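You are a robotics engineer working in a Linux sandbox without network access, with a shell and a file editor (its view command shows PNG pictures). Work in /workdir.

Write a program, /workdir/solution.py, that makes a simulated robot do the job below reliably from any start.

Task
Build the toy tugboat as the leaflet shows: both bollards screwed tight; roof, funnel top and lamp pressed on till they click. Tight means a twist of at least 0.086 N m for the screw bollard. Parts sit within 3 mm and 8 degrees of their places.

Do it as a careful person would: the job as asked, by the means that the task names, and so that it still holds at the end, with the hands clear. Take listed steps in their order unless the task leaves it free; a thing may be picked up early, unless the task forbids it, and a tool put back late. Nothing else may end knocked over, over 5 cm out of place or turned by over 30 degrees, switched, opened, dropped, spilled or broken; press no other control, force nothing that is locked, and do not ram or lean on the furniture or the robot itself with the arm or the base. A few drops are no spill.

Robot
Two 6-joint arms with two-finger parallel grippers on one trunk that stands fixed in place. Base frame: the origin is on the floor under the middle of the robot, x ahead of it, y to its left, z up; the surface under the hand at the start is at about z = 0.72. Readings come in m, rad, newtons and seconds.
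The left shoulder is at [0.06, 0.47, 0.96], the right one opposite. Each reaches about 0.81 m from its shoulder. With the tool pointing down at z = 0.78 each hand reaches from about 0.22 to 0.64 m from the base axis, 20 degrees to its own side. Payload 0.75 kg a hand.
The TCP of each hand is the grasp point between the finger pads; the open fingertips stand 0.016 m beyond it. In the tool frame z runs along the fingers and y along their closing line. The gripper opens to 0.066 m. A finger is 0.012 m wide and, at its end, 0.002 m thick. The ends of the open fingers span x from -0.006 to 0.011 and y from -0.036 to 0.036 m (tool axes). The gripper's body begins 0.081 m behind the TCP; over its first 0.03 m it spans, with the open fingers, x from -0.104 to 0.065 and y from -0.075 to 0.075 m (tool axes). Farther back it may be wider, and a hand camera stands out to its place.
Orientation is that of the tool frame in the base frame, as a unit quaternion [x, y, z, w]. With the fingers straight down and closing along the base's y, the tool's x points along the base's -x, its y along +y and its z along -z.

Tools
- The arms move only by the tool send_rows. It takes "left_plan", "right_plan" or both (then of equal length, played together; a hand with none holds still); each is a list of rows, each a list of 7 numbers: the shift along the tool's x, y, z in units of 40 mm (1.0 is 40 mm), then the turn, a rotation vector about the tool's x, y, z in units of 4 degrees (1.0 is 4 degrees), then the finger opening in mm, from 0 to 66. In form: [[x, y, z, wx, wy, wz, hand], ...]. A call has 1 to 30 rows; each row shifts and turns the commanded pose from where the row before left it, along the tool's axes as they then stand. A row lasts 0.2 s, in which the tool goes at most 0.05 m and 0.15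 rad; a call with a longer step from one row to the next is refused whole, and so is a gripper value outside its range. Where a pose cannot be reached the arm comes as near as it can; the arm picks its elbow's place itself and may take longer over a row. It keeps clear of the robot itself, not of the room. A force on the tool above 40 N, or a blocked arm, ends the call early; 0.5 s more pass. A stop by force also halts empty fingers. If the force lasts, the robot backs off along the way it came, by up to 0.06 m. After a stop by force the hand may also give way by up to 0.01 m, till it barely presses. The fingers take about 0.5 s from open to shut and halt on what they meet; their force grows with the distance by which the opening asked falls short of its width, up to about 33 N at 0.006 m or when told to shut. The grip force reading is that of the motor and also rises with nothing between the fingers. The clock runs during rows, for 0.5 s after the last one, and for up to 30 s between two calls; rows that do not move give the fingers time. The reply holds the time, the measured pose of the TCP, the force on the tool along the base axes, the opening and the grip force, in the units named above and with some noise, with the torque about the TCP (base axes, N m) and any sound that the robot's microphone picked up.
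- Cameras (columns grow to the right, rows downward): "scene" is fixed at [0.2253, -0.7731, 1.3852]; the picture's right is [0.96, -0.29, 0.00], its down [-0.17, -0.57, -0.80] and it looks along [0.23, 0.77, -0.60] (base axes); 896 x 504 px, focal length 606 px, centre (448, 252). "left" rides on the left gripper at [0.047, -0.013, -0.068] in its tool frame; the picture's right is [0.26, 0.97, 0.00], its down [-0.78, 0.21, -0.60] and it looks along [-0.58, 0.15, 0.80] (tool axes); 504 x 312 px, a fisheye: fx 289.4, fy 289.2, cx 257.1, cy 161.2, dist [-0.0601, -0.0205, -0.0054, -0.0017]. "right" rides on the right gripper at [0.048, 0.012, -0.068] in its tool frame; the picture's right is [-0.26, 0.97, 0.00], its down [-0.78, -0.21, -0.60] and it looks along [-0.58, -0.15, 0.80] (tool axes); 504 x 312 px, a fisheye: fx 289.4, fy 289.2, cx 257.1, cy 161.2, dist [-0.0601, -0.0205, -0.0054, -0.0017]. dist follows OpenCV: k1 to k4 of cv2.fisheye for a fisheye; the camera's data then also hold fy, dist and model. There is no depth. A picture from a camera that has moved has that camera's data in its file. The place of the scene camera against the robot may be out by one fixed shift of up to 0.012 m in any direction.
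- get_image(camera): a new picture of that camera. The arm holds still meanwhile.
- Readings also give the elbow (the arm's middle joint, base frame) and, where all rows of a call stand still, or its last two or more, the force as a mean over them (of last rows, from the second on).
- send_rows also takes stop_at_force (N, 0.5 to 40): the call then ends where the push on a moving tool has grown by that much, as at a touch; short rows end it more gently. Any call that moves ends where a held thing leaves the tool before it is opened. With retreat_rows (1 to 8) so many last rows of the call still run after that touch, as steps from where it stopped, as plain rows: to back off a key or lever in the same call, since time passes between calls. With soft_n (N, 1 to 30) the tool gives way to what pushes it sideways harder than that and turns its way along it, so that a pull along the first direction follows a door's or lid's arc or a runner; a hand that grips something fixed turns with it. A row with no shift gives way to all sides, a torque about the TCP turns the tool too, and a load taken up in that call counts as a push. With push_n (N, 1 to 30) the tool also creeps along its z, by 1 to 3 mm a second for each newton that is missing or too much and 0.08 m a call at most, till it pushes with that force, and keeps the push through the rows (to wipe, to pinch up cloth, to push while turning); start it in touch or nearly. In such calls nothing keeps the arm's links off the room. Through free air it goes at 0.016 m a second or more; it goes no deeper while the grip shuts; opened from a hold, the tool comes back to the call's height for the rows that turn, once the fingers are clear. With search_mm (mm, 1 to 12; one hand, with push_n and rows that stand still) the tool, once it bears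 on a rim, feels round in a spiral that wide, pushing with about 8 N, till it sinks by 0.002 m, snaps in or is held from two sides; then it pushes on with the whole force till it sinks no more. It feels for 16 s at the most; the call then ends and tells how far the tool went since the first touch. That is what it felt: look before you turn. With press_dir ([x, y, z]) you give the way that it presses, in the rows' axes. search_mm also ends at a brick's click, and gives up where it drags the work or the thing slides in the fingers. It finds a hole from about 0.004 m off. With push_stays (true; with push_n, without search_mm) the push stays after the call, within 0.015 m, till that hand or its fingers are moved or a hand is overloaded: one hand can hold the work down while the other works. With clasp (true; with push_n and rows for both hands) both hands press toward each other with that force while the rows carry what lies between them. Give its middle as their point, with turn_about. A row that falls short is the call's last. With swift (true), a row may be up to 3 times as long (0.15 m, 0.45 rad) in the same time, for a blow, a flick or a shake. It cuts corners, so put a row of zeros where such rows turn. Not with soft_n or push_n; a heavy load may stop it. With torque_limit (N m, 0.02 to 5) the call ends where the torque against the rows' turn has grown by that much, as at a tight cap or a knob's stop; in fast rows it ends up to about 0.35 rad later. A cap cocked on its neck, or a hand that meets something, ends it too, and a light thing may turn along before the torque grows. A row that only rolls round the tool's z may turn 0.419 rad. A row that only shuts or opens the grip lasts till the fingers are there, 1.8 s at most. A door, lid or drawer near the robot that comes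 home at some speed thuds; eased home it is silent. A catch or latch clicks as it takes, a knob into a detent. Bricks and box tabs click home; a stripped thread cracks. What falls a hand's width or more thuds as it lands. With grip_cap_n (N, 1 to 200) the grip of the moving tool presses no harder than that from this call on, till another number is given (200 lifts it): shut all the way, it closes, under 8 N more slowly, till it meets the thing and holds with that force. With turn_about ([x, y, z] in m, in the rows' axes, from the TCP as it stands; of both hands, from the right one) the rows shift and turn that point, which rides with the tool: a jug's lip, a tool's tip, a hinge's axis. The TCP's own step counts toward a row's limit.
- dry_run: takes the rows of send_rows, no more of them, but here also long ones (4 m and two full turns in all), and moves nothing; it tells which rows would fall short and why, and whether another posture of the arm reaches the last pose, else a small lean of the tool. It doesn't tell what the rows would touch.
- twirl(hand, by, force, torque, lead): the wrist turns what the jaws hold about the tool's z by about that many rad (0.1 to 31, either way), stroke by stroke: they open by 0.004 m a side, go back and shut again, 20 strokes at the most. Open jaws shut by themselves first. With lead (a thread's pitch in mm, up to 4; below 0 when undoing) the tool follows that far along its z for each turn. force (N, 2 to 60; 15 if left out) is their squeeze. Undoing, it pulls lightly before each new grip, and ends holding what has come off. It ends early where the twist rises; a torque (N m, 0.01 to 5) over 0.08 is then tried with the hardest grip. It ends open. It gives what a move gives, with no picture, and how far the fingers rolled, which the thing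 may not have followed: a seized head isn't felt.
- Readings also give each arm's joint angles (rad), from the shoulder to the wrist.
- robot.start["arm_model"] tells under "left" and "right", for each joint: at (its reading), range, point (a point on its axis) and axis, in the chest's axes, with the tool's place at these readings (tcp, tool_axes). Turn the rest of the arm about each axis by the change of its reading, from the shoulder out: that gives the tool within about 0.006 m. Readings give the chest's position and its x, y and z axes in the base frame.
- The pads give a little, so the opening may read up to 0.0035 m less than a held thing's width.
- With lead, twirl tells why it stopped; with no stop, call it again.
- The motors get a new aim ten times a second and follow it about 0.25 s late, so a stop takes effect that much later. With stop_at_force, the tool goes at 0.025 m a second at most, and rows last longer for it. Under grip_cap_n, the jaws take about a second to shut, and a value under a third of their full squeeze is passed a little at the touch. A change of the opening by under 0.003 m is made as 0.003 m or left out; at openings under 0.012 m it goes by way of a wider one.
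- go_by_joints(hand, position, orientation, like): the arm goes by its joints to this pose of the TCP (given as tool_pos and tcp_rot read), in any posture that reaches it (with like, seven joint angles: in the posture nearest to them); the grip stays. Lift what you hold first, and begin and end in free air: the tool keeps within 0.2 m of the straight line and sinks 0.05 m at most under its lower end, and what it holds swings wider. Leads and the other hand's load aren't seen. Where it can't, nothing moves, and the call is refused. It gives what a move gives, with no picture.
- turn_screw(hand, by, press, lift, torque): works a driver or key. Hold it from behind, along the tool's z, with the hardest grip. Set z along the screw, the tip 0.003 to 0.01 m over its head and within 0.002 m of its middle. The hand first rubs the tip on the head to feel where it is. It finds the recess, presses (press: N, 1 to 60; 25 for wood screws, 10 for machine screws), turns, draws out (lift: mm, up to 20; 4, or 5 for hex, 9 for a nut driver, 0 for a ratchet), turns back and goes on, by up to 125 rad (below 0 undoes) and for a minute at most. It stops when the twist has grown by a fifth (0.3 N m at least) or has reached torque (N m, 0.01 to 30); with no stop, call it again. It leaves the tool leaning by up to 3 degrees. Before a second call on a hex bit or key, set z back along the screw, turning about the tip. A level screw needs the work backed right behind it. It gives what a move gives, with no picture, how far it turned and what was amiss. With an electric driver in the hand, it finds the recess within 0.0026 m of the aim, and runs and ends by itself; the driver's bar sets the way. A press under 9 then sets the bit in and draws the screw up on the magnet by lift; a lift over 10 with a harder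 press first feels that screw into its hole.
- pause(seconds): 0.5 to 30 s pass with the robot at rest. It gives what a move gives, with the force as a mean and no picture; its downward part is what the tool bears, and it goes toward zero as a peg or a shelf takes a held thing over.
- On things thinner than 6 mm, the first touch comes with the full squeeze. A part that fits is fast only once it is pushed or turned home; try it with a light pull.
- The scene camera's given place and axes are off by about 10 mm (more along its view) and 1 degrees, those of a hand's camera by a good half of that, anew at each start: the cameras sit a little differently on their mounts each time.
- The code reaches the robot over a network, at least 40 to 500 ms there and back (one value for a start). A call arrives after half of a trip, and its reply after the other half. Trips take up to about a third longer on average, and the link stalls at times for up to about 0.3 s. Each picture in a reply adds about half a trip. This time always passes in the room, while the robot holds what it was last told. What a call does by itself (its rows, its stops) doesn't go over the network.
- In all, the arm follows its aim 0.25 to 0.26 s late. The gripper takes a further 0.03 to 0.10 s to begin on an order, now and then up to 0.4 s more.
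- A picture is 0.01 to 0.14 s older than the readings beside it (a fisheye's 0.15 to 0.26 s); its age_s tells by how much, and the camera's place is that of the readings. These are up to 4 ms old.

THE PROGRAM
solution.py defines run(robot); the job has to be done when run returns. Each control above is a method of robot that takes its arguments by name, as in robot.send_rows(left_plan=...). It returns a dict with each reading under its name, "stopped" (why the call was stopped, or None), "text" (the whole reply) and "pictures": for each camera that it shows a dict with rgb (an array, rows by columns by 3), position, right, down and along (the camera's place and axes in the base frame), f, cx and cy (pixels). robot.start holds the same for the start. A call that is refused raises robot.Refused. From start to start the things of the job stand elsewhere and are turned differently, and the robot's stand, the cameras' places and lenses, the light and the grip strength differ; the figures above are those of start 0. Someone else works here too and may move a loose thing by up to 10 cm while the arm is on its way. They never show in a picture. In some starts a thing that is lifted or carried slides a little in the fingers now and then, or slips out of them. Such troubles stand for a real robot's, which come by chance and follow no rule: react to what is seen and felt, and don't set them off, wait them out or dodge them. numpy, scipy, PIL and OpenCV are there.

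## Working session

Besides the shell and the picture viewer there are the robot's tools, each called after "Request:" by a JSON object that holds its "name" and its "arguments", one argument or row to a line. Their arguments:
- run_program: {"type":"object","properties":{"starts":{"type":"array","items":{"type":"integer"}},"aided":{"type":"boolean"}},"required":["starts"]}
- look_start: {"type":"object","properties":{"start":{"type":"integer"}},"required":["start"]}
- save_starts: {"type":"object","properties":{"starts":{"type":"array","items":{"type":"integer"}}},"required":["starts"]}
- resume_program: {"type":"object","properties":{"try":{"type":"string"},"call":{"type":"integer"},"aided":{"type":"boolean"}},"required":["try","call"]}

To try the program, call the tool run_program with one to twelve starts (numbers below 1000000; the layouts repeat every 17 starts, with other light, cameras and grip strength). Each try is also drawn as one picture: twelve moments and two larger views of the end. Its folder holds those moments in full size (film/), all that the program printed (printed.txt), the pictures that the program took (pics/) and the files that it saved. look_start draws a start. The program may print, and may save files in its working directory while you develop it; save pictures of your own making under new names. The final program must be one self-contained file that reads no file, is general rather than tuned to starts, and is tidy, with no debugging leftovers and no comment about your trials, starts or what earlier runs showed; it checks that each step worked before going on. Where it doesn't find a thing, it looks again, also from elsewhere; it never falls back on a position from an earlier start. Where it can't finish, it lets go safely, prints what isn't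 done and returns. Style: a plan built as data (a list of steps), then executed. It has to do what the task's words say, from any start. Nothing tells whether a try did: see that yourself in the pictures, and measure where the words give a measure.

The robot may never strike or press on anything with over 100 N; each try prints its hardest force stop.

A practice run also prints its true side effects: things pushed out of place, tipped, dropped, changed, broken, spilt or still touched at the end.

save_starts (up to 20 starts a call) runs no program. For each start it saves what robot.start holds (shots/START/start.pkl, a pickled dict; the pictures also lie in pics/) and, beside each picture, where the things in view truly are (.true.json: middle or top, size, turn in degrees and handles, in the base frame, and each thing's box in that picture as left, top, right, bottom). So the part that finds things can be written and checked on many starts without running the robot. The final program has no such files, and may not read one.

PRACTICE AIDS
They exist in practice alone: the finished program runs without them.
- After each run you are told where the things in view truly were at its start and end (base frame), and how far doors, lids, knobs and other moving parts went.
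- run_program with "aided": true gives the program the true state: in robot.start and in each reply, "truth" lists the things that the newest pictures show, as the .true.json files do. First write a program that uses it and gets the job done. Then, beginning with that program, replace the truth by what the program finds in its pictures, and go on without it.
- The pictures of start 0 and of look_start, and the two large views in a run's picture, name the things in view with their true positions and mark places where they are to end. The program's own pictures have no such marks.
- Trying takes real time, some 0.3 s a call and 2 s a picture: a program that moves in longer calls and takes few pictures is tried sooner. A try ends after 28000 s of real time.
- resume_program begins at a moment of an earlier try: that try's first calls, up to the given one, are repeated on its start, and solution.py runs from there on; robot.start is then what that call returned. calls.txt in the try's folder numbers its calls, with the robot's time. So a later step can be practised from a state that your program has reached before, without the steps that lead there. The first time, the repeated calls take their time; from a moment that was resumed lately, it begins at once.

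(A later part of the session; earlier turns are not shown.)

```bash
cd /workdir; cat src/plan.py src/job.py
```

```text
from bench import *
# ---------------------------------------------------------------- choosing grips

FINGER_TOLL = np.array([np.inf, 14, 6, 2, 0.7, 0.2, 0])
PALM_TOLL = np.array([np.inf, np.inf, 30, 10, 4, 1, 0])
RELAY_TOLL, CRAMPED, SWING_STEP = 7.0, 13.0, 0.1
TIP = np.array([3.6, 0.0, 15.9]) * MM
PICK_GAP, RELEASE_GAP, PICK_RISE = 4 * MM, 2 * MM, 30 * MM


def strain(arm, tools):
    """The toll for holding the tool in some poses; it grows near the ends of the joints' travel and near poses that failed."""
    joints = arm.joints_at(tools)
    near = np.stack([(joints[..., 1] - 1.12) / 0.11, (0.75 - joints[..., 2]) / 0.39, (0.7 - joints[..., 4]) / 0.44,
                     (joints[..., 4] - 1.7) / 0.4, (np.abs(joints[..., 3]) - 1.3) / 1.1, (np.abs(joints[..., 5]) - 2.2) / 0.75], -1)
    toll = 4 * (np.maximum(near, 0) ** 2).sum(-1) + 3 * (1 + tools[..., 2, 2]) + 0.05 * joints[..., 5] ** 2
    for pose in arm.shunned:
        close = np.linalg.norm(tools[..., :2, 3] - pose[:2, 3], axis=-1) < 0.02
        toll += 4 * close * np.exp(-((tools[..., :3, :3] - pose[:3, :3]) ** 2).sum((-1, -2)) / 0.2)
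    return np.where(((joints > JOINT_LOW) & (joints < JOINT_HIGH)).all(-1), toll, np.inf)


class Grips:
    """Ways to hold a part: poses of the tool in the part's frame, each with a width and a toll."""

    def __init__(self, kind, given=None):
        given = given or [(tool, pinch.width, pinch.toll) for pinch in kind.pinches for tool in pinch.tools]
        self.kind, self.twins = kind, np.array(kind.twins)
        self.tools, self.widths, self.tolls = map(np.array, zip(*given))

    def possible(self, pose):
        """The pairs of a twin and a grip in which the hand comes from above and keeps clear of the part itself."""
        part = Part(self.kind, frame(rot=pose[:3, :3]))
        tools = part.pose @ self.twins[:, None] @ self.tools
        twin, grip = np.nonzero((tools[..., 2, 2] < -0.2) & (np.abs(tools[..., 2, 1]) < 0.12))
        alone, toll = Ground([part], floor=-1, corner=(-0.17, -0.17), size=(340, 340)), self.tolls[grip].astype(float)
        for width in np.unique(self.widths[grip]):
            some, opening = self.widths[grip] == width, width + 2 * PICK_GAP
            poses = tools[twin[some], grip[some]]
            palm = np.concatenate([PALM_POINTS, PALM_POINTS * (1, -1, 1), paired(KNUCKLE_POINTS, opening)])
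            toll[some] += PALM_TOLL[alone.room(poses, palm)] + np.where(alone.room(poses, paired(FINGER_POINTS, opening)), 0, np.inf)
        keep = np.isfinite(toll)
        return twin[keep], grip[keep], toll[keep]


class Station:
    """A part's pose, with the least toll and the best twin for each arm and grip there."""

    def __init__(self, arms, grips, pose, rise=PICK_RISE, gap=PICK_GAP, possible=None):
        self.arms, self.grips, self.pose, self.gap = arms, grips, pose, gap
        self.twin, self.grip, toll = possible or grips.possible(pose)
        self.tools = pose @ grips.twins[self.twin] @ grips.tools[self.grip]
        self.tolls = np.array([toll + (strain(arm, self.tools) + strain(arm, lifted(self.tools, rise))) / 2 for arm in arms])

    def among(self, ground):
        """Add the toll for coming near other things."""
        for arm, tolls in zip(self.arms, self.tolls):
            for width in np.unique(self.grips.widths):
                some, opening = np.isfinite(tolls) & (self.grips.widths[self.grip] == width), width + 2 * self.gap
                tolls[some] += FINGER_TOLL[ground.room(self.tools[some], paired(FINGER_POINTS, opening))]
                some &= np.isfinite(tolls)
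                tolls[some] += PALM_TOLL[ground.room(self.tools[some], palm_points(arm, opening))]
        return self

    @property
    def least(self):
        least = np.full((len(self.arms), len(self.grips.tools)), np.inf)
        for row, tolls in zip(least, self.tolls):
            np.minimum.at(row, self.grip, tolls)
        return least

    def best_twin(self, arm, grip):
        return self.grips.twins[self.twin[np.where(self.grip == grip, self.tolls[arm], np.inf).argmin()]]


class Move:
    """One carry of a part: by which arm, in which grip, and to which spot on the board if not to its seat."""

    def __init__(self, part, start, end, relay=None, extra=0.0):
        tolls = start.least + end.least
        arm, grip = np.unravel_index(tolls.argmin(), tolls.shape)
        self.part, self.relay, self.toll = part, relay, tolls.min() + extra
        if np.isfinite(self.toll):
            self.arm, self.width = start.arms[arm], start.grips.widths[grip]
            self.tool = start.best_twin(arm, grip) @ start.grips.tools[grip]


def free_spots(bench, ground, kind, rest):
    """Poses in which a part, lying as in `rest`, can be put down on the board with room around it."""
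    on_end = abs(rest[2, 2]) > 0.9
    yaws = np.radians(np.arange(0, 360 / kind.repeats if on_end else 360, 30))
    rest = frame(rot=rest[:3, :3])
    rest = shifted(rest, -UP * carry(rest, kind.shape.vertices)[:, 2].min())
    places = [frame((x, y, 0), rot_z(yaw)) for x in np.arange(-0.28, 0.281, 0.035) for y in np.arange(-0.15, 0.151, 0.03) for yaw in yaws]
    places = np.array(places) @ rest
    corners = np.array(list(np.ndindex(2, 2, 2))) * (kind.shape.high - kind.shape.low) + kind.shape.low
    placed = corners @ places[:, :3, :3].transpose(0, 2, 1) + places[:, None, :3, 3]
    poses = bench.board.pose @ places[(np.abs(placed[..., :2]) < BOARD.shape.high[:2] - 8 * MM).all((1, 2))]
    return poses[ground.room(lifted(poses, 0.014), kind.shape.skin(7 * MM)) == AMPLE]


def best_spot(bench, ground, grips, arms, rests, toll_of, limit=np.inf):
    """The spot on the board for which `toll_of` its station is least."""
    stations = []
    for rest in rests:
        possible = grips.possible(rest)
        stations += [Station(arms, grips, pose, possible=possible) for pose in free_spots(bench, ground, grips.kind, rest)]
    bounds, best = [toll_of(station) for station in stations], (limit, None)
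    for index in np.argsort(bounds)[:60]:
        if bounds[index] < best[0] - 0.5:
            best = min(best, (toll_of(stations[index].among(ground)), stations[index]), key=lambda pair: pair[0])
    return best[1]


def pick_toll(bench, part, ground):
    return Station(bench.arms, Grips(part.kind), part.pose).among(ground).least.min()


def plan_move(bench, part, seat, rise, coming=()):
    """The best next move of a part toward its seat: straight there, or to a spot where it can be gripped anew.

    With parts that are `coming` before it, the move is to a spot that they leave within reach."""
    grips, ground, arms = Grips(part.kind), bench.ground(part), bench.arms
    later = bench.ground(part, coming=coming) if coming else ground
    start, end = Station(arms, grips, part.pose).among(ground), Station(arms, grips, seat, rise, RELEASE_GAP).among(later)
    move, first, last = Move(part, start, end, extra=np.inf if coming else 0.0), start.least, end.least
    limit = move.toll - RELAY_TOLL
    if limit > first.min() + last.min() + 1:
        rests = [rest for rest in part.kind.rests if rest[2, 2] > 0.9 or abs(rest[2, 2]) < 0.5 and not part.upright]
        for onward in (lambda least: (least + last).min(), lambda least: 50 + np.minimum(least.min(1), 9).sum()):
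            spot = best_spot(bench, later, grips, arms, rests, lambda spot: (spot.least + first).min() + onward(spot.least), limit)
            if spot is not None:
                return Move(part, start, spot, spot.pose, RELAY_TOLL + onward(spot.least))
    return move


def drag_ends(bench, part, coming):
    """The shifts along the board that take a part to where it can be gripped, with their tolls, the best first."""
    ground, later, grips = bench.ground(part), bench.ground(part, coming=coming), Grips(part.kind)
    skin, ends = part.shape.skin(4 * MM), []
    poses = [spun(part.pose, turn, part.middle) for turn in ((0,) if part.kind.repeats == ROUND and part.upright else (-0.25, 0.25))]
    possible = [grips.possible(pose) for pose in poses]

    def toll_at(shift, ground):
        return max(Station(bench.arms, grips, shifted(pose, shift), possible=ways).among(ground).least.min()
                   for pose, ways in zip(poses, possible))

    for way in (rot_z(angle)[:, 0] for angle in np.radians(range(0, 360, 10))):
        before = np.inf
        for length in np.arange(0.02, 0.17, 0.015):
            room = ground.room(np.array([shifted(part.pose, way * gone + UP * 3 * MM) for gone in np.arange(0, length, 0.005)]), skin)
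            on_board = np.abs(carry(inverse(bench.board.pose), part.middle + way * length)) < BOARD.shape.high - 0.01
            if room.min() < min(room[0], 3) or not on_board[:2].all():
                break
            toll = toll_at(way * length, later)
            if coming and toll > RELAY_TOLL:
                toll = min(toll, toll_at(way * length, ground) + RELAY_TOLL)
            ends.append((max(toll, min(before, toll + 10)) + 40 * length, way * length))
            if max(toll, before) < 3:
                break
            before = toll
    return sorted((end for end in ends if np.isfinite(end[0])), key=lambda end: end[0])


def glide(tools, tolls, shift, toll_of, limit):
    """The best way along a shift for a tool that may turn a little at each step: its worst toll, and its poses."""
    turns, count, trail = tools[:, :3, :3].reshape(-1, 9), int(np.linalg.norm(shift) / 0.008), []
    moved = lambda index, step: tools[index] + frame(shift * step / count) - np.eye(4)
    for step in range(1, count + 1):
        alive = np.argsort(tolls)[:200]
        change = 3 - turns[alive] @ turns.T
        arrival = tolls[alive, None] + np.where(change < 0.11, 5 * change, np.inf)
        trail.append(alive[arrival.argmin(0)])
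        tolls = np.where(arrival.min(0) < limit, arrival.min(0), np.inf)
        near = np.isfinite(tolls)
        if not near.any():
            return np.inf, None
        tolls[near] = np.maximum(tolls[near], toll_of(moved(near, step)))
    chain = [tolls.argmin()]
    for came_from in trail[::-1]:
        chain.insert(0, came_from[chain[0]])
    return tolls.min(), np.array([moved(index, step) for step, index in enumerate(chain)])


def plan_drag(bench, part, coming=()):
    """How a fingertip can draw a part to where it can be gripped: the arm, the tip and the tool's poses, or None."""
    ground, ends, best = bench.ground(part), drag_ends(bench, part, coming), (np.inf, None)
    touch = np.append(part.middle[:2], part.top)
    for arm, side in ((arm, side) for side in (0, -1, 1) for arm in bench.arms):
        opening, tip = abs(side) * WIDE_OPEN, TIP + (0, side * WIDE_OPEN / 2, 0)

        def toll_of(tools):
            toll = np.maximum(strain(arm, lifted(tools, -4 * MM)), strain(arm, lifted(tools, PICK_RISE))) + 2 * abs(side)
            for table, points in ((FINGER_TOLL, paired(FINGER_POINTS, opening)), (PALM_TOLL, palm_points(arm, opening))):
                toll[np.isfinite(toll)] += table[ground.room(lifted(tools[np.isfinite(toll)], -3 * MM), points)]
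            return toll

        turns = [tool_turn(arm.bearing(touch) + yaw, tilt) @ rot_z(roll) for yaw in np.radians(range(-70, 71, 10))
                 for tilt in np.radians(range(0, 61, 5)) for roll in np.radians(range(-180, 180, 15))]
        tools = np.array([frame(touch - turn @ (tip - turn[2] * (4 * MM, 0, 0)), turn) for turn in turns])
        at_first = toll_of(tools)
        for end_toll, shift in ends[:10]:
            toll, way = glide(tools, at_first, shift, toll_of, best[0] - end_toll)
            best = min(best, (toll + end_toll, (arm, tip, way)), key=lambda pair: pair[0])
    return best[1]


def plan_swing(arms, ground, centre, opening):
    """The longest clockwise swing of a hand round an upright line: the arm, and its poses at steps of SWING_STEP."""
    swings = []
    for arm, tilt in ((arm, tilt) for arm in arms for tilt in np.radians(range(-20, 56, 5))):
        yaws = arm.bearing(centre) + np.arange(np.pi, -np.pi, -SWING_STEP)
        poses = np.array([frame(centre, tool_turn(yaw, tilt)) @ frame(-PAD) for yaw in yaws])
        tolls = np.maximum(strain(arm, poses), strain(arm, lifted(poses, PICK_RISE)))
        good = np.flatnonzero(tolls < 5)
        good = good[(ground.room(poses[good], paired(FINGER_POINTS, opening)) > 3) & (ground.room(poses[good], palm_points(arm, opening)) > 4)]
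        for run in np.split(good, np.flatnonzero(np.diff(good) > 1) + 1):
            spare = max(len(run) - int(np.pi / SWING_STEP), 0) // 2
            run = run[spare:len(run) - spare]
            if len(run) > 3:
                swings.append((len(run) * np.cos(tilt) - tolls[run].mean(), arm, poses[run]))
    if not swings:
        raise Setback("no hand can swing round the bollard")
    return max(swings, key=lambda swing: swing[0])[1:]
from work import *
# ---------------------------------------------------------------- the job

TRIES = 7


class Job:
    """Works through the plan, and keeps count of the parts that are fitted."""

    def __init__(self, robot):
        self.link = Link(robot)
        self.bench = Bench(self.link)
        self.hand, self.fitted, self.astray = Hand(self.bench), {}, []

    @property
    def undone(self):
        return [step for step in STEPS if self.fitted.get(step.name) not in self.bench.parts]

    def seat(self, step):
        return self.fitted[step.host].pose @ step.offset

    def persist(self, name, action, *arguments):
        """Do something, and after a setback get clear and take it up anew."""
        for count in range(TRIES):
            try:
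                if count:
                    self.hand.recover()
                return action(*arguments)
            except Setback as trouble:
                note('!! setback', name, str(trouble))  #DEV
                print(f"{name}: {trouble}")
        raise Setback(f"{name} keeps going wrong")

    def survey(self):
        self.bench.survey()
        self.fitted["hull"] = self.bench.hull

    def shift(self, part, move, coming=()):
        """Make a planned move, but drag a part that is too hemmed in for it; tells whether the part is now in the hand."""
        bench, hand = self.bench, self.hand
        drag = plan_drag(bench, part, coming) if pick_toll(bench, part, bench.ground(part)) > CRAMPED else None
        if drag:
            note(part.kind.name, 'drag', drag[0].side, np.degrees(np.pi - lean(drag[2][0])), drag[1] / MM, (carry(drag[2][-1], drag[1]) - carry(drag[2][0], drag[1])) / MM)  #DEV
            hand.drag(part, *drag)
        elif np.isfinite(move.toll):
            note(part.kind.name, move.arm.side, 'tilt', np.degrees(np.arctan2(-(part.pose @ move.tool)[2, 0], -(part.pose @ move.tool)[2, 2])), 'toll', move.toll, 'relay' * (move.relay is not None))  #DEV
            hand.take(move)
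            if move.relay is not None:
                hand.set_down(move.relay)
        elif not coming:
            raise Setback(f"there is no way to grip the {part.kind.name}")
        return hand.part is part

    def clear_the_way(self):
        """Move the parts that would be hard to reach by the time they are needed."""
        bench, built = self.bench, {"hull": self.bench.hull}
        for index, step in enumerate(STEPS):
            seat, coming = built[step.host].pose @ step.offset, list(built.values())
            used = [part for part in bench.parts if not part.fitted and all(part.kind is not later.kind for later in STEPS[index:])]
            for _ in range(3):
                bench.seek()
                tolls = {part: pick_toll(bench, part, bench.ground(part, *used, coming=coming)) for part in bench.loose(step.kind)}
                for part in [part for part, toll in tolls.items() if toll > 6][:2]:
                    if tolls[part] > min(pick_toll(bench, part, bench.ground(part)) + 4, CRAMPED):
                        self.shift(part, plan_move(bench, part, seat, step.depth + 0.015, coming), coming)
                        break
                else:
                    break
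            built[step.name] = Part(step.kind, seat)

    def fetch(self, step):
        """Get a part for a step into the hand, in a grip that suits its seat."""
        bench = self.bench
        for _ in range(5):
            bench.seek(everywhere=not bench.loose(step.kind))
            moves = [plan_move(bench, part, self.seat(step), step.depth + 0.015) for part in bench.loose(step.kind)]
            if not moves:
                raise Setback(f"no {step.kind.name} is to be seen")
            move = min(moves, key=lambda move: move.toll)
            if self.shift(move.part, move):
                return move.part
        raise Setback(f"the {step.kind.name} cannot be gripped the right way")

    def sits(self, part, step, *starts):
        """Look whether a part is in its seat; one that has yet to be screwed down may be on its way there."""
        seat, above = self.seat(step), step.rests * (step.fasten == "screw")
        return self.hand.sits(part, seat, (*starts, lifted(seat, above or min(step.depth, 5 * MM))), above)

    def in_place(self, step):
        """The part that an earlier attempt has left in the seat or let fall into it, if there is one."""
        bench, seat = self.bench, self.seat(step)
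        if step.kind in bench.missing and any(np.linalg.norm((lead - seat[:3, 3])[:2]) < 0.04 for lead in bench.leads):
            bench.add(Part(step.kind, seat))
        for part in bench.loose(step.kind):
            if part.misfit(seat)[0] < 4 * MM:
                self.hand.face(part)
                if self.sits(part, step, part.pose) and step.fasten != "press":
                    return part

    def carry_out(self, step):
        note('STEP', step.name)  #DEV
        hand, part = self.hand, self.in_place(step)
        if not part:
            part = self.fetch(step)
            went_in = hand.put(step, lambda: self.seat(step), self.fitted[step.host])
            hand.let_go()
            if not self.sits(part, step, part.pose):
                raise Setback(f"the {step.kind.name} does not sit in its place")
            if step.fasten == "press" and not went_in:
                raise Setback(f"the {step.kind.name} did not click")
        if step.fasten == "screw":
            hand.screw(part, self.seat(step))
            if not hand.sits(part, self.seat(step), (lifted(self.seat(step), 4 * MM),)):
                raise Setback("the bollard is not right down")
        part.pose, part.fitted, self.fitted[step.name] = self.seat(step), True, part

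    def inspect(self):
        """Look the boat over from both sides; a part that has left its place counts as lost."""
        bench, hand, shots = self.bench, self.hand, []
        for hand.arm in bench.arms:
            ground, eyes = bench.ground(), []
            for _ in range(2):
                joints = viewpoint(hand.arm, ground, bench.hull.pose[:3, 3] + (0, 0.02, 0.09), 0.25, eyes, 0.8)
                if joints is not None:
                    bench.travel(hand.arm, joints, ground)
                    shots.append(hand.look())
                    eyes.append(shots[-1].camera[:3, 3])
        note('inspect', *shots)  #DEV
        self.astray = []
        for step in STEPS:
            part = self.fitted[step.name]
            seat = part.pose
            worth, count = merit(shots, bench.parts, part, SEATED)
            note('  ', step.name, worth, count, np.array(part.misfit(seat)) / (MM, MM, np.pi / 180))  #DEV
            if count > 40 and (worth < LIKELY or (np.array(part.misfit(seat)) > (3 * MM, 3 * MM, 0.14)).any()):
                hand.face(part)
                if not hand.sits(part, seat, (part.pose,)):
                    self.astray.append(step)
            part.pose = seat

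    def build(self):
        self.persist("survey", self.survey)
        self.persist("clearing the way", self.clear_the_way)
        for _ in range(2):
            for step in self.undone:
                self.persist(step.name, self.carry_out, step)
            self.persist("inspection", self.inspect)
            if not self.undone:
                break

    def wind_up(self):
        self.hand.recover()
        for arm in self.bench.arms:
            self.bench.park(arm)


def run(robot):
    job = Job(robot)
    for action in (job.build, lambda: job.persist("winding up", job.wind_up)):
        try:
            action()
        except Setback as trouble:
            print(f"Giving up: {trouble}.")
    faults = [step.name for step in STEPS if step in job.undone + job.astray]
    print(f"Not done: {', '.join(faults)}." if faults else "The tugboat is built.")
```

```bash
cd /workdir; cat src/work.py
```

```text
from steps import *
# ---------------------------------------------------------------- picking and placing

STANDING = np.array([3 * MM, 0.4 * MM, 0.2 * MM, 0.012, 0.006, 0.012])
STEADY = np.array([0.3 * MM, 0.3 * MM, 0.4 * MM, 0.012, 0.008, 0.012])
SLIPPING = np.array([1 * MM, 0.3 * MM, 3 * MM, 0.012, 0.06, 0.012])
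SEATED = np.array([1.5 * MM] * 3 + [0.03, 0.03, 0.05])
ON_STUD = np.array([0.7 * MM, 0.7 * MM, 4 * MM, 0.01, 0.01, 0.01])
TIGHT, THREAD, SCREW_GRIP, SCREW_GAP = 0.086, 1.25 * MM / (2 * np.pi), 20, 5 * MM
PRESSES = (8, 13, 18, 23, 28, 33)
CENTRE = np.zeros((1, 3))


class Hand:
    """The arm at work, the part that it holds, and the pose that it is steering for."""

    def __init__(self, bench):
        self.bench, self.arm, self.part = bench, None, None
        self.hold, self.width, self.share = np.eye(4), 0.0, 0.0
        self.goal, self.marks, self.owed = np.eye(4), CENTRE, 0.0

    @property
    def load(self):
        return carry(self.hold, self.part.shape.skin(5 * MM)) if self.part else NOTHING

    @property
    def points(self):
        return np.concatenate([hand_points(self.arm, self.width if self.part else self.arm.grip), self.load])

    @property
    def aside(self):
        return self.arm.offset(self.goal, self.marks)[0]

    @property
    def height(self):
        return self.arm.offset(self.goal, self.marks)[1]

    @property
    def emptied(self):
        return self.part is not None and self.arm.opening < self.width - 4 * MM

    def find_in_hand(self, shot, spread, starts):
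        """The best fit of the held part from some starts, each a shift across the fingers, a shift down and a pitch."""
        tool, part = self.arm.pose, self.part
        pad = frame(carry(tool, PAD), tool_turn(np.arctan2(-tool[0, 1], tool[1, 1]), 0))
        company, found = around(self.bench.parts, part), []
        for across, down, pitch in starts:
            part.pose = pad @ frame((across * MM, 0, down * MM), rot_y(pitch)) @ inverse(pad) @ tool @ self.hold
            share = fit([shot], company, [part], spread, (8, 5, 3, 2) if len(starts) > 1 else (3, 2), pad, True)[0]
            moved = step_of(inverse(pad) @ part.pose @ inverse(tool @ self.hold) @ pad)
            found.append((share - 0.01 * np.linalg.norm(moved / (MM, MM, MM, 0.05, 0.05, 0.05)), inverse(tool) @ part.pose))
            found[-1] += (moved,)  #DEV
        note('    in hand', len(starts), *max(found, key=lambda trial: trial[0])[::2])  #DEV
        return max(found, key=lambda trial: trial[0])[:2]

    def look(self, *doubtful, **options):
        """Take a picture; a part in the hand is found anew in it."""
        arm, part = self.arm, self.part
        if not part:
            return self.bench.look(arm, *doubtful, **options)
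        if self.emptied:
            raise Setback(f"the {part.kind.name} has slipped out")
        part.pose = arm.pose @ self.hold
        shot = self.bench.look(arm, part, *doubtful, **options)
        if not self.share:
            self.share, self.hold = self.find_in_hand(shot, STANDING, [(across, 0, 0) for across in (0, -2.5, 2.5)])
        else:
            share, hold = self.find_in_hand(shot, STEADY, [(0, 0, 0)])
            if share < max(self.share - 0.12, 0.4):
                starts = [(0, 0, 0), (0, 4, 0), (0, -4, 0), (3, 0, 0), (-3, 0, 0), (0, 0, 0.15), (0, 0, -0.15)]
                share, hold = max((share + 0.05, hold), self.find_in_hand(shot, SLIPPING, starts), key=lambda trial: trial[0])
            self.hold = hold
        part.pose = arm.pose @ self.hold
        note('  look', shot.quality, 'trim', step_of(inverse(arm.pose) @ arm.trim @ arm.pose), 'host', shot.moved, shot)  #DEV
        return shot

    def confirm(self, part, spread=NEARBY * (0.5, 0.5, 1, 1, 1, 0.3)):
        """See that a part is where it is thought to be, and correct its place."""
        before = part.pose  #DEV
        shot = self.look(part)
        worth, count = merit([shot], self.bench.parts, part, spread, (12, 8, 5, 3, 2))
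        note('  look', shot.quality, 'trim', step_of(inverse(self.arm.pose) @ self.arm.trim @ self.arm.pose), 'part', (worth, count), step_of(inverse(before) @ part.pose), shot)  #DEV
        if worth < LIKELY and count > 25:
            self.bench.lose(part)
            raise Setback(f"the {part.kind.name} is not where it was")

    def face(self, part, *eyes):
        """Bring a camera before a part, from another side than some eyes; tells whether one can get there."""
        ground = self.bench.ground()
        for arm in (self.arm, *self.bench.arms):
            joints = arm and viewpoint(arm, ground, part.middle, max(0.16, 1.5 * part.shape.radius), eyes, 0.85)
            if joints is not None:
                self.arm = arm
                self.bench.travel(arm, joints, ground)
                return True
        return False

    def sits(self, part, seat, starts, above=0.0):
        """Find a part that is in its place or at one of the `starts`; tells whether it sits there, or up to `above` higher."""
        bench, shots = self.bench, [self.look(part)]
        for slack in (1.0, 1.4):
            trials = []
            for part.pose in (seat, *starts):
                trials.append((merit(shots, bench.parts, part, SEATED)[0], part.pose))
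            worth, part.pose = max(trials, key=lambda trial: trial[0])
            aside, height, turn = part.misfit(seat)
            note('  sits?', np.array([t[0] for t in trials]) * 100, aside / MM, height / MM, np.degrees(turn), shots[-1])  #DEV
            if worth * slack > 0.8 and max(aside, height - above, -height) < 1.8 * MM * slack and turn < 0.07 * slack:
                return True
            if slack == 1 and self.face(part, shots[0].camera[:3, 3]):
                shots.append(self.look(part))
        if worth < LIKELY:
            bench.lose(part)
        return False

    def clearance(self, goal, ground, least):
        """How far above a pose the hand and its load are clear of everything, as far as the arm reaches."""
        heights = np.arange(least, 0.12, 0.005)
        poses = np.array([lifted(goal, height) for height in heights])
        count = max(int(np.cumprod(self.arm.reaches(poses)).sum()), 1)
        return heights[ground.room(poses[:count], self.points).argmax()]

    def vantage(self, goal, ground, height):
        """A pose above the goal, drawn back so that the camera sees where the fingers are going."""
        above, tilt = lifted(goal, height), np.pi - lean(goal)
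        backward = unit(-goal[:3, 2] * (1, 1, 0)) * min(height * np.tan(max(tilt - 0.25, 0)), 0.04) * (goal[2, 0] < 0)
        for share in (1, 0.5):
            poses = np.array([shifted(above, backward * share * k) for k in (0, 0.5, 1)])
            room = ground.room(poses, self.points)
            if self.arm.reaches(poses).all() and room.min() == room[0]:
                return poses[-1]
        return above

    def opening_for(self, pose, width, ground):
        """The opening that leaves the fingers about as much room on their outer sides as toward a part between them."""
        openings = np.minimum(width + 2 * np.array([2.5, 4, 6, 8]) * MM, WIDE_OPEN)
        rooms = [ground.room(pose[None], paired(FINGER_POINTS, opening))[0] for opening in openings]
        return openings[np.minimum((openings - width) / 2, np.array([0, 1, 2, 3, 5, 8, 8])[rooms] * MM).argmax()]

    def approach(self, goal, least):
        """Go to where the camera sees a goal from above; gives the height over the goal."""
        ground = self.bench.ground(self.part)
        height = self.clearance(goal, ground, least)
        joints = self.arm.joints_at(self.vantage(goal, ground, height))
        if not np.isfinite(joints).all():
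            raise Setback(f"the {self.arm.side} arm is too short")
        self.bench.travel(self.arm, joints, ground, self.load)
        return height

    def come_down(self, goal, marks, start, end):
        """Go over the goal at one height and straight down to another."""
        self.goal, self.marks, self.owed = goal, marks, 0.0
        self.arm.follow(self.arm.lines(lifted(goal, start), lifted(goal, end)), settle=3 if self.part else 1)

    def steer(self, drop=0.0, circle=0.0):
        """Steer for the goal, and keep count of how far the arm has fallen short on its way down: that is how hard it pushes."""
        before = self.height
        self.arm.steer(self.goal, self.marks, drop, circle)
        sunk = max(before - self.height, 0)
        self.owed = max(drop - sunk + self.owed * (sunk < max(0.6 * drop, 1.5 * MM)), 0)
        note('    steer', drop / MM, circle / MM, (carry(self.arm.pose, self.marks) - carry(self.goal, self.marks)).mean(0) / MM, self.aside / MM, 'owed', self.owed / MM, 'F', self.arm.force)  #DEV

    def centre(self, within, times=3):
        for _ in range(times):
            if self.aside > within:
                self.steer()

    def lower(self, height, give=5 * MM, stride=10 * MM, guided=-1.0):
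        """Go down till the marks are at a height over their places, or till the arm is held up by `give`.

        Below the height `guided` the seat leads the part, and the goal gives way to it."""
        for _ in range(40):
            gap = self.height - height
            if gap < 0.7 * MM or self.owed > give:
                break
            self.steer(np.clip(gap - self.owed, 1.5 * MM, stride - self.owed))
            if self.height < guided:
                self.goal = shifted(self.goal, (carry(self.arm.pose, self.marks) - carry(self.goal, self.marks)).mean(0) * (0.3, 0.3, 0))

    def rise(self, least=25 * MM):
        """Go straight up till all is clear, and back to where the place just left shows."""
        arm, start, ground = self.arm, self.arm.pose, self.bench.ground(self.part)
        height = self.clearance(start, ground, least)
        try:
            path = arm.lines(lifted(start, height), self.vantage(start, ground, height), pace=0.7)
        except Setback:
            path = arm.path_to(arm.joints, raised(arm, arm.joints, start[2, 3] + height), 0.5)
        arm.follow(path, free=False, settle=0 if self.part else 2)

    def take(self, move):
        arm, part = move.arm, move.part
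        self.arm, arm.grip = arm, self.opening_for(part.pose @ move.tool, move.width, self.bench.ground(part))
        height = self.approach(part.pose @ move.tool, PICK_RISE)
        self.confirm(part)
        goal = part.pose @ move.tool
        arm.shunned.append(goal)
        self.come_down(goal, PAD + np.outer((-0.5, 0.5), (0, move.width, 0)), height, min(part.top - carry(goal, PAD)[2] + 8 * MM, height - 10 * MM))
        self.centre(max((arm.grip - move.width) / 4, 1.5 * MM))
        self.lower(MM)
        self.centre(1.5 * MM, 1)
        if self.height > 3 * MM:
            raise Setback(f"the fingers did not get down beside the {part.kind.name}")
        arm.set_grip(0, grip_cap_n=200)
        note('  gripped', arm.opening / MM, move.width / MM, self.aside / MM, self.height / MM)  #DEV
        if not -5 * MM < arm.opening - move.width < 2 * MM:
            raise Setback(f"the fingers did not close on the {part.kind.name}")
        seen = carry(inverse(arm.pose) @ goal, PAD)
        self.part, self.width, self.share = part, arm.opening + MM, 0.0
        self.hold = frame((seen[0], 0, seen[2])) @ frame(-PAD) @ inverse(move.tool)
        self.look(spread=DRIFT / 2)
        self.rise(PICK_RISE)
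        arm.shunned.pop()

    @property
    def grips(self):
        return Grips(self.part.kind, [(inverse(self.hold), self.width, 0)])

    def bring(self, place, depth, marks, host=None):
        """Hold the part just over its place; gives a function that takes aim anew from a fresh picture."""
        station = Station([self.arm], self.grips, place(), depth + 0.012, RELEASE_GAP).among(self.bench.ground(self.part))
        if not np.isfinite(station.least.min()):
            raise Setback(f"the {self.part.kind.name} cannot be placed as it is held")
        twin = station.best_twin(0, 0)

        def take_aim(spread=DRIFT / 2):
            self.look(spread=spread, host=host)
            self.goal, self.marks = place() @ twin @ inverse(self.hold), carry(self.hold @ inverse(twin), marks)

        height = self.approach(place() @ twin @ inverse(self.hold), depth + 0.025)
        take_aim(DRIFT)
        self.come_down(self.goal, self.marks, height, depth + 9 * MM)
        take_aim()
        return take_aim

    def insert(self, step, take_aim):
        """Lower the part into its seat, feeling round for the way in wherever it is held up; tells whether it went in."""
        self.centre(1.2 * MM)
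        self.lower(step.depth + 2.5 * MM)
        self.centre(1.0 * MM, 1)
        for count in range(10):
            self.lower(step.rests - 3 * MM, 3 * MM, 5 * MM, step.depth - 3 * MM)
            if self.height < step.rests + (min(2.5 * MM, (step.depth - step.rests) / 2) if count else 0.7 * MM):
                return self.aside < 6 * MM
            if count % 3 == 2:
                take_aim()
            elif count > 5:
                self.goal = shifted(self.goal, rot_z(2.4 * count) @ (2 * MM, 0, 0))
            self.steer(max(4.5 * MM - self.owed, MM * (self.owed < 7 * MM)), min(3 + count, 7) * MM)
        return False

    def press(self):
        """Push the part down ever harder, till it clicks."""
        arm, clicks, start = self.arm, self.arm.link.clicks, self.arm.pose
        for force in PRESSES:
            arm.push(start, self.marks.mean(0), force)
            note('  press', force, self.height / MM, self.aside / MM, arm.force, str({k: v for k, v in arm.link.reply.items() if not k.startswith(('left', 'right', 'chest', 'pictures', 'text', 'truth', 'clock', 'stopped'))}))  #DEV
            if arm.link.clicks > clicks or self.height < -6 * MM:
                break

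    def put(self, step, place, host):
        """Put the held part in its place and, if that is asked, press it on; tells whether all went well."""
        clicks, take_aim = self.arm.link.clicks, self.bring(place, step.depth, step.marks, host)
        for again in range(3):
            if again:
                self.come_down(self.goal, self.marks, step.depth + 9 * MM, step.depth + 9 * MM)
                take_aim()
            went_in = self.insert(step, take_aim)
            if step.fasten == "press":
                if self.arm.link.clicks == clicks and self.height < step.depth + 2 * MM and self.aside < 4 * MM:
                    self.press()
                went_in = self.arm.link.clicks > clicks
            note('  put', went_in, self.height / MM, self.aside / MM)  #DEV
            if went_in or self.height < step.depth - 4 * MM and self.aside < 4 * MM and (again or step.fasten != "press"):
                return went_in
            self.arm.ease_off()
        self.arm.shunned.append(self.goal)
        raise Setback(f"the {self.part.kind.name} did not go in")

    def let_go(self):
        arm, part = self.arm, self.part
        arm.ease_off()
        part.pose, self.part = arm.pose @ self.hold, None
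        arm.set_grip(self.opening_for(arm.pose, self.width, self.bench.ground(part)))
        note('  opened', arm.opening / MM, arm.grip / MM, (arm.pose @ self.hold - part.pose)[:3, 3] / MM)  #DEV
        self.rise()

    def set_down(self, pose):
        part = self.part
        self.bring(lambda: pose, 0.0, CENTRE)
        self.lower(-3 * MM, 2.5 * MM, 5 * MM)
        if self.height > 4.5 * MM:
            raise Setback(f"something is in the way of the {part.kind.name}")
        self.let_go()
        resting = self.goal @ self.hold
        part.pose = shifted(resting, (part.middle - carry(resting, part.shape.middle)) * (1, 1, 0))
        self.confirm(part)

    def put_away(self):
        """Put the held part on a free spot of the board, upright if the grip allows it."""
        part, here = self.part, self.arm.pose[:3, 3]
        for rests in (part.kind.rests[:1], part.kind.rests[1:]):
            spot = best_spot(self.bench, self.bench.ground(part), self.grips, [self.arm], rests,
                             lambda spot: spot.least.min() + 10 * np.linalg.norm(spot.pose[:3, 3] - here))
            if spot is not None:
                return self.set_down(spot.pose)
        self.goal, self.marks, self.owed = lifted(self.arm.pose, -0.3), PAD[None], 0.0
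        self.lower(0.0, 3 * MM, 8 * MM)
        self.let_go()
        self.bench.lose(part)

    def recover(self):
        """After a setback: get clear of the work, with an empty hand."""
        arm = self.arm
        if arm is None:
            return
        arm.ease_off()
        if self.emptied:
            self.bench.lose(self.part, carry(arm.pose, PAD))
            self.part = None
        if not self.part and arm.grip == 0:
            arm.set_grip(arm.opening + 6 * MM)
        if self.bench.ground(self.part).room(arm.pose[None], self.points)[0] < AMPLE:
            self.rise()
        if self.part:
            self.put_away()

    def drag(self, part, arm, tip, way):
        """Draw a part along the board with a fingertip on its top, and find it again."""
        self.arm, arm.grip, before = arm, 2 * abs(tip[1]), part.middle
        height = self.approach(way[0], PICK_RISE)
        self.confirm(part)
        way[:, :3, 3] += part.middle - before
        self.come_down(way[0], tip[None], height, 10 * MM)
        self.centre(1.5 * MM)
        self.lower(-8 * MM, 3 * MM, 5 * MM)
        path = arm.joints_at(lifted(way, self.height - 5 * MM))
        if np.isfinite(path).all():
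            arm.follow(path, free=False)
        note('  dragged', self.height / MM, (arm.pose - way[-1])[:3, 3] / MM, arm.force)  #DEV
        self.bench.lose(part, carry(arm.pose, tip))
        self.rise(PICK_RISE)
        self.bench.seek()

    def screw(self, part, seat):
        """Turn a bollard down its stud stroke by stroke, the last of the way by feel, till the twist is well over TIGHT."""
        pinch = part.kind.pinches[0]
        opening = pinch.width + 2 * SCREW_GAP
        arm, swing = plan_swing(self.bench.arms, self.bench.ground(part), carry(seat, pinch.point), opening)
        self.arm, arm.grip = arm, opening
        height = self.approach(swing[0], 0.04)
        self.confirm(part, ON_STUD)
        to_go = max(part.pose[2, 3] - seat[2, 3], 0) / THREAD
        note('  screw', arm.side, len(swing), np.degrees(np.arccos(-swing[0][2, 2])), step_of(inverse(seat) @ part.pose), 'to go', to_go)  #DEV
        swing[:, :2, 3] += part.pose[:2, 3] - seat[:2, 3]
        self.come_down(swing[0], PAD[None], height, to_go * THREAD + 15 * MM)
        self.centre(1.5 * MM)
        self.lower(to_go * THREAD + MM)
        resisted = False
        while to_go > -4 * np.pi:
            poses = lifted(swing, max(to_go - 1, 0) * THREAD)
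            self.centre(1.8 * MM, 2)
            arm.set_grip(0, grip_cap_n=SCREW_GRIP)
            if abs(arm.opening - pinch.width) > 2.5 * MM:
                break
            at, twists = 0, []
            while at < len(poses) - 1 and not (resisted and at > 2):
                count = 1 if resisted else max(int((to_go - np.pi) / SWING_STEP), 3)
                path = arm.joints_at(poses[at + 1:at + 1 + count])
                arm.follow(path, free=False)
                at, to_go = at + len(path), to_go - len(path) * SWING_STEP
                twists.append(arm.twist)
                if arm.twist > TIGHT + 0.03 or arm.offset(poses[at], self.marks)[0] > 4 * MM:
                    break
            note('    stroke', at, 'to go', to_go, np.array(twists) * 100, np.array(arm.offset(poses[at], self.marks)) / MM, arm.opening / MM, arm.force)  #DEV
            tight = resisted and max(twists) > TIGHT + 0.06
            resisted = at < len(poses) - 1 and (not resisted or max(twists) > TIGHT + 0.03)
            arm.ease_off()
            arm.set_grip(opening)
            part.pose = lifted(seat, max(to_go, 0) * THREAD)
            if tight:
                return self.rise()
            arm.follow(arm.joints_at(poses[list(range(at, -1, -1)) + [0]]))
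        raise Setback("the bollard did not come tight")
```

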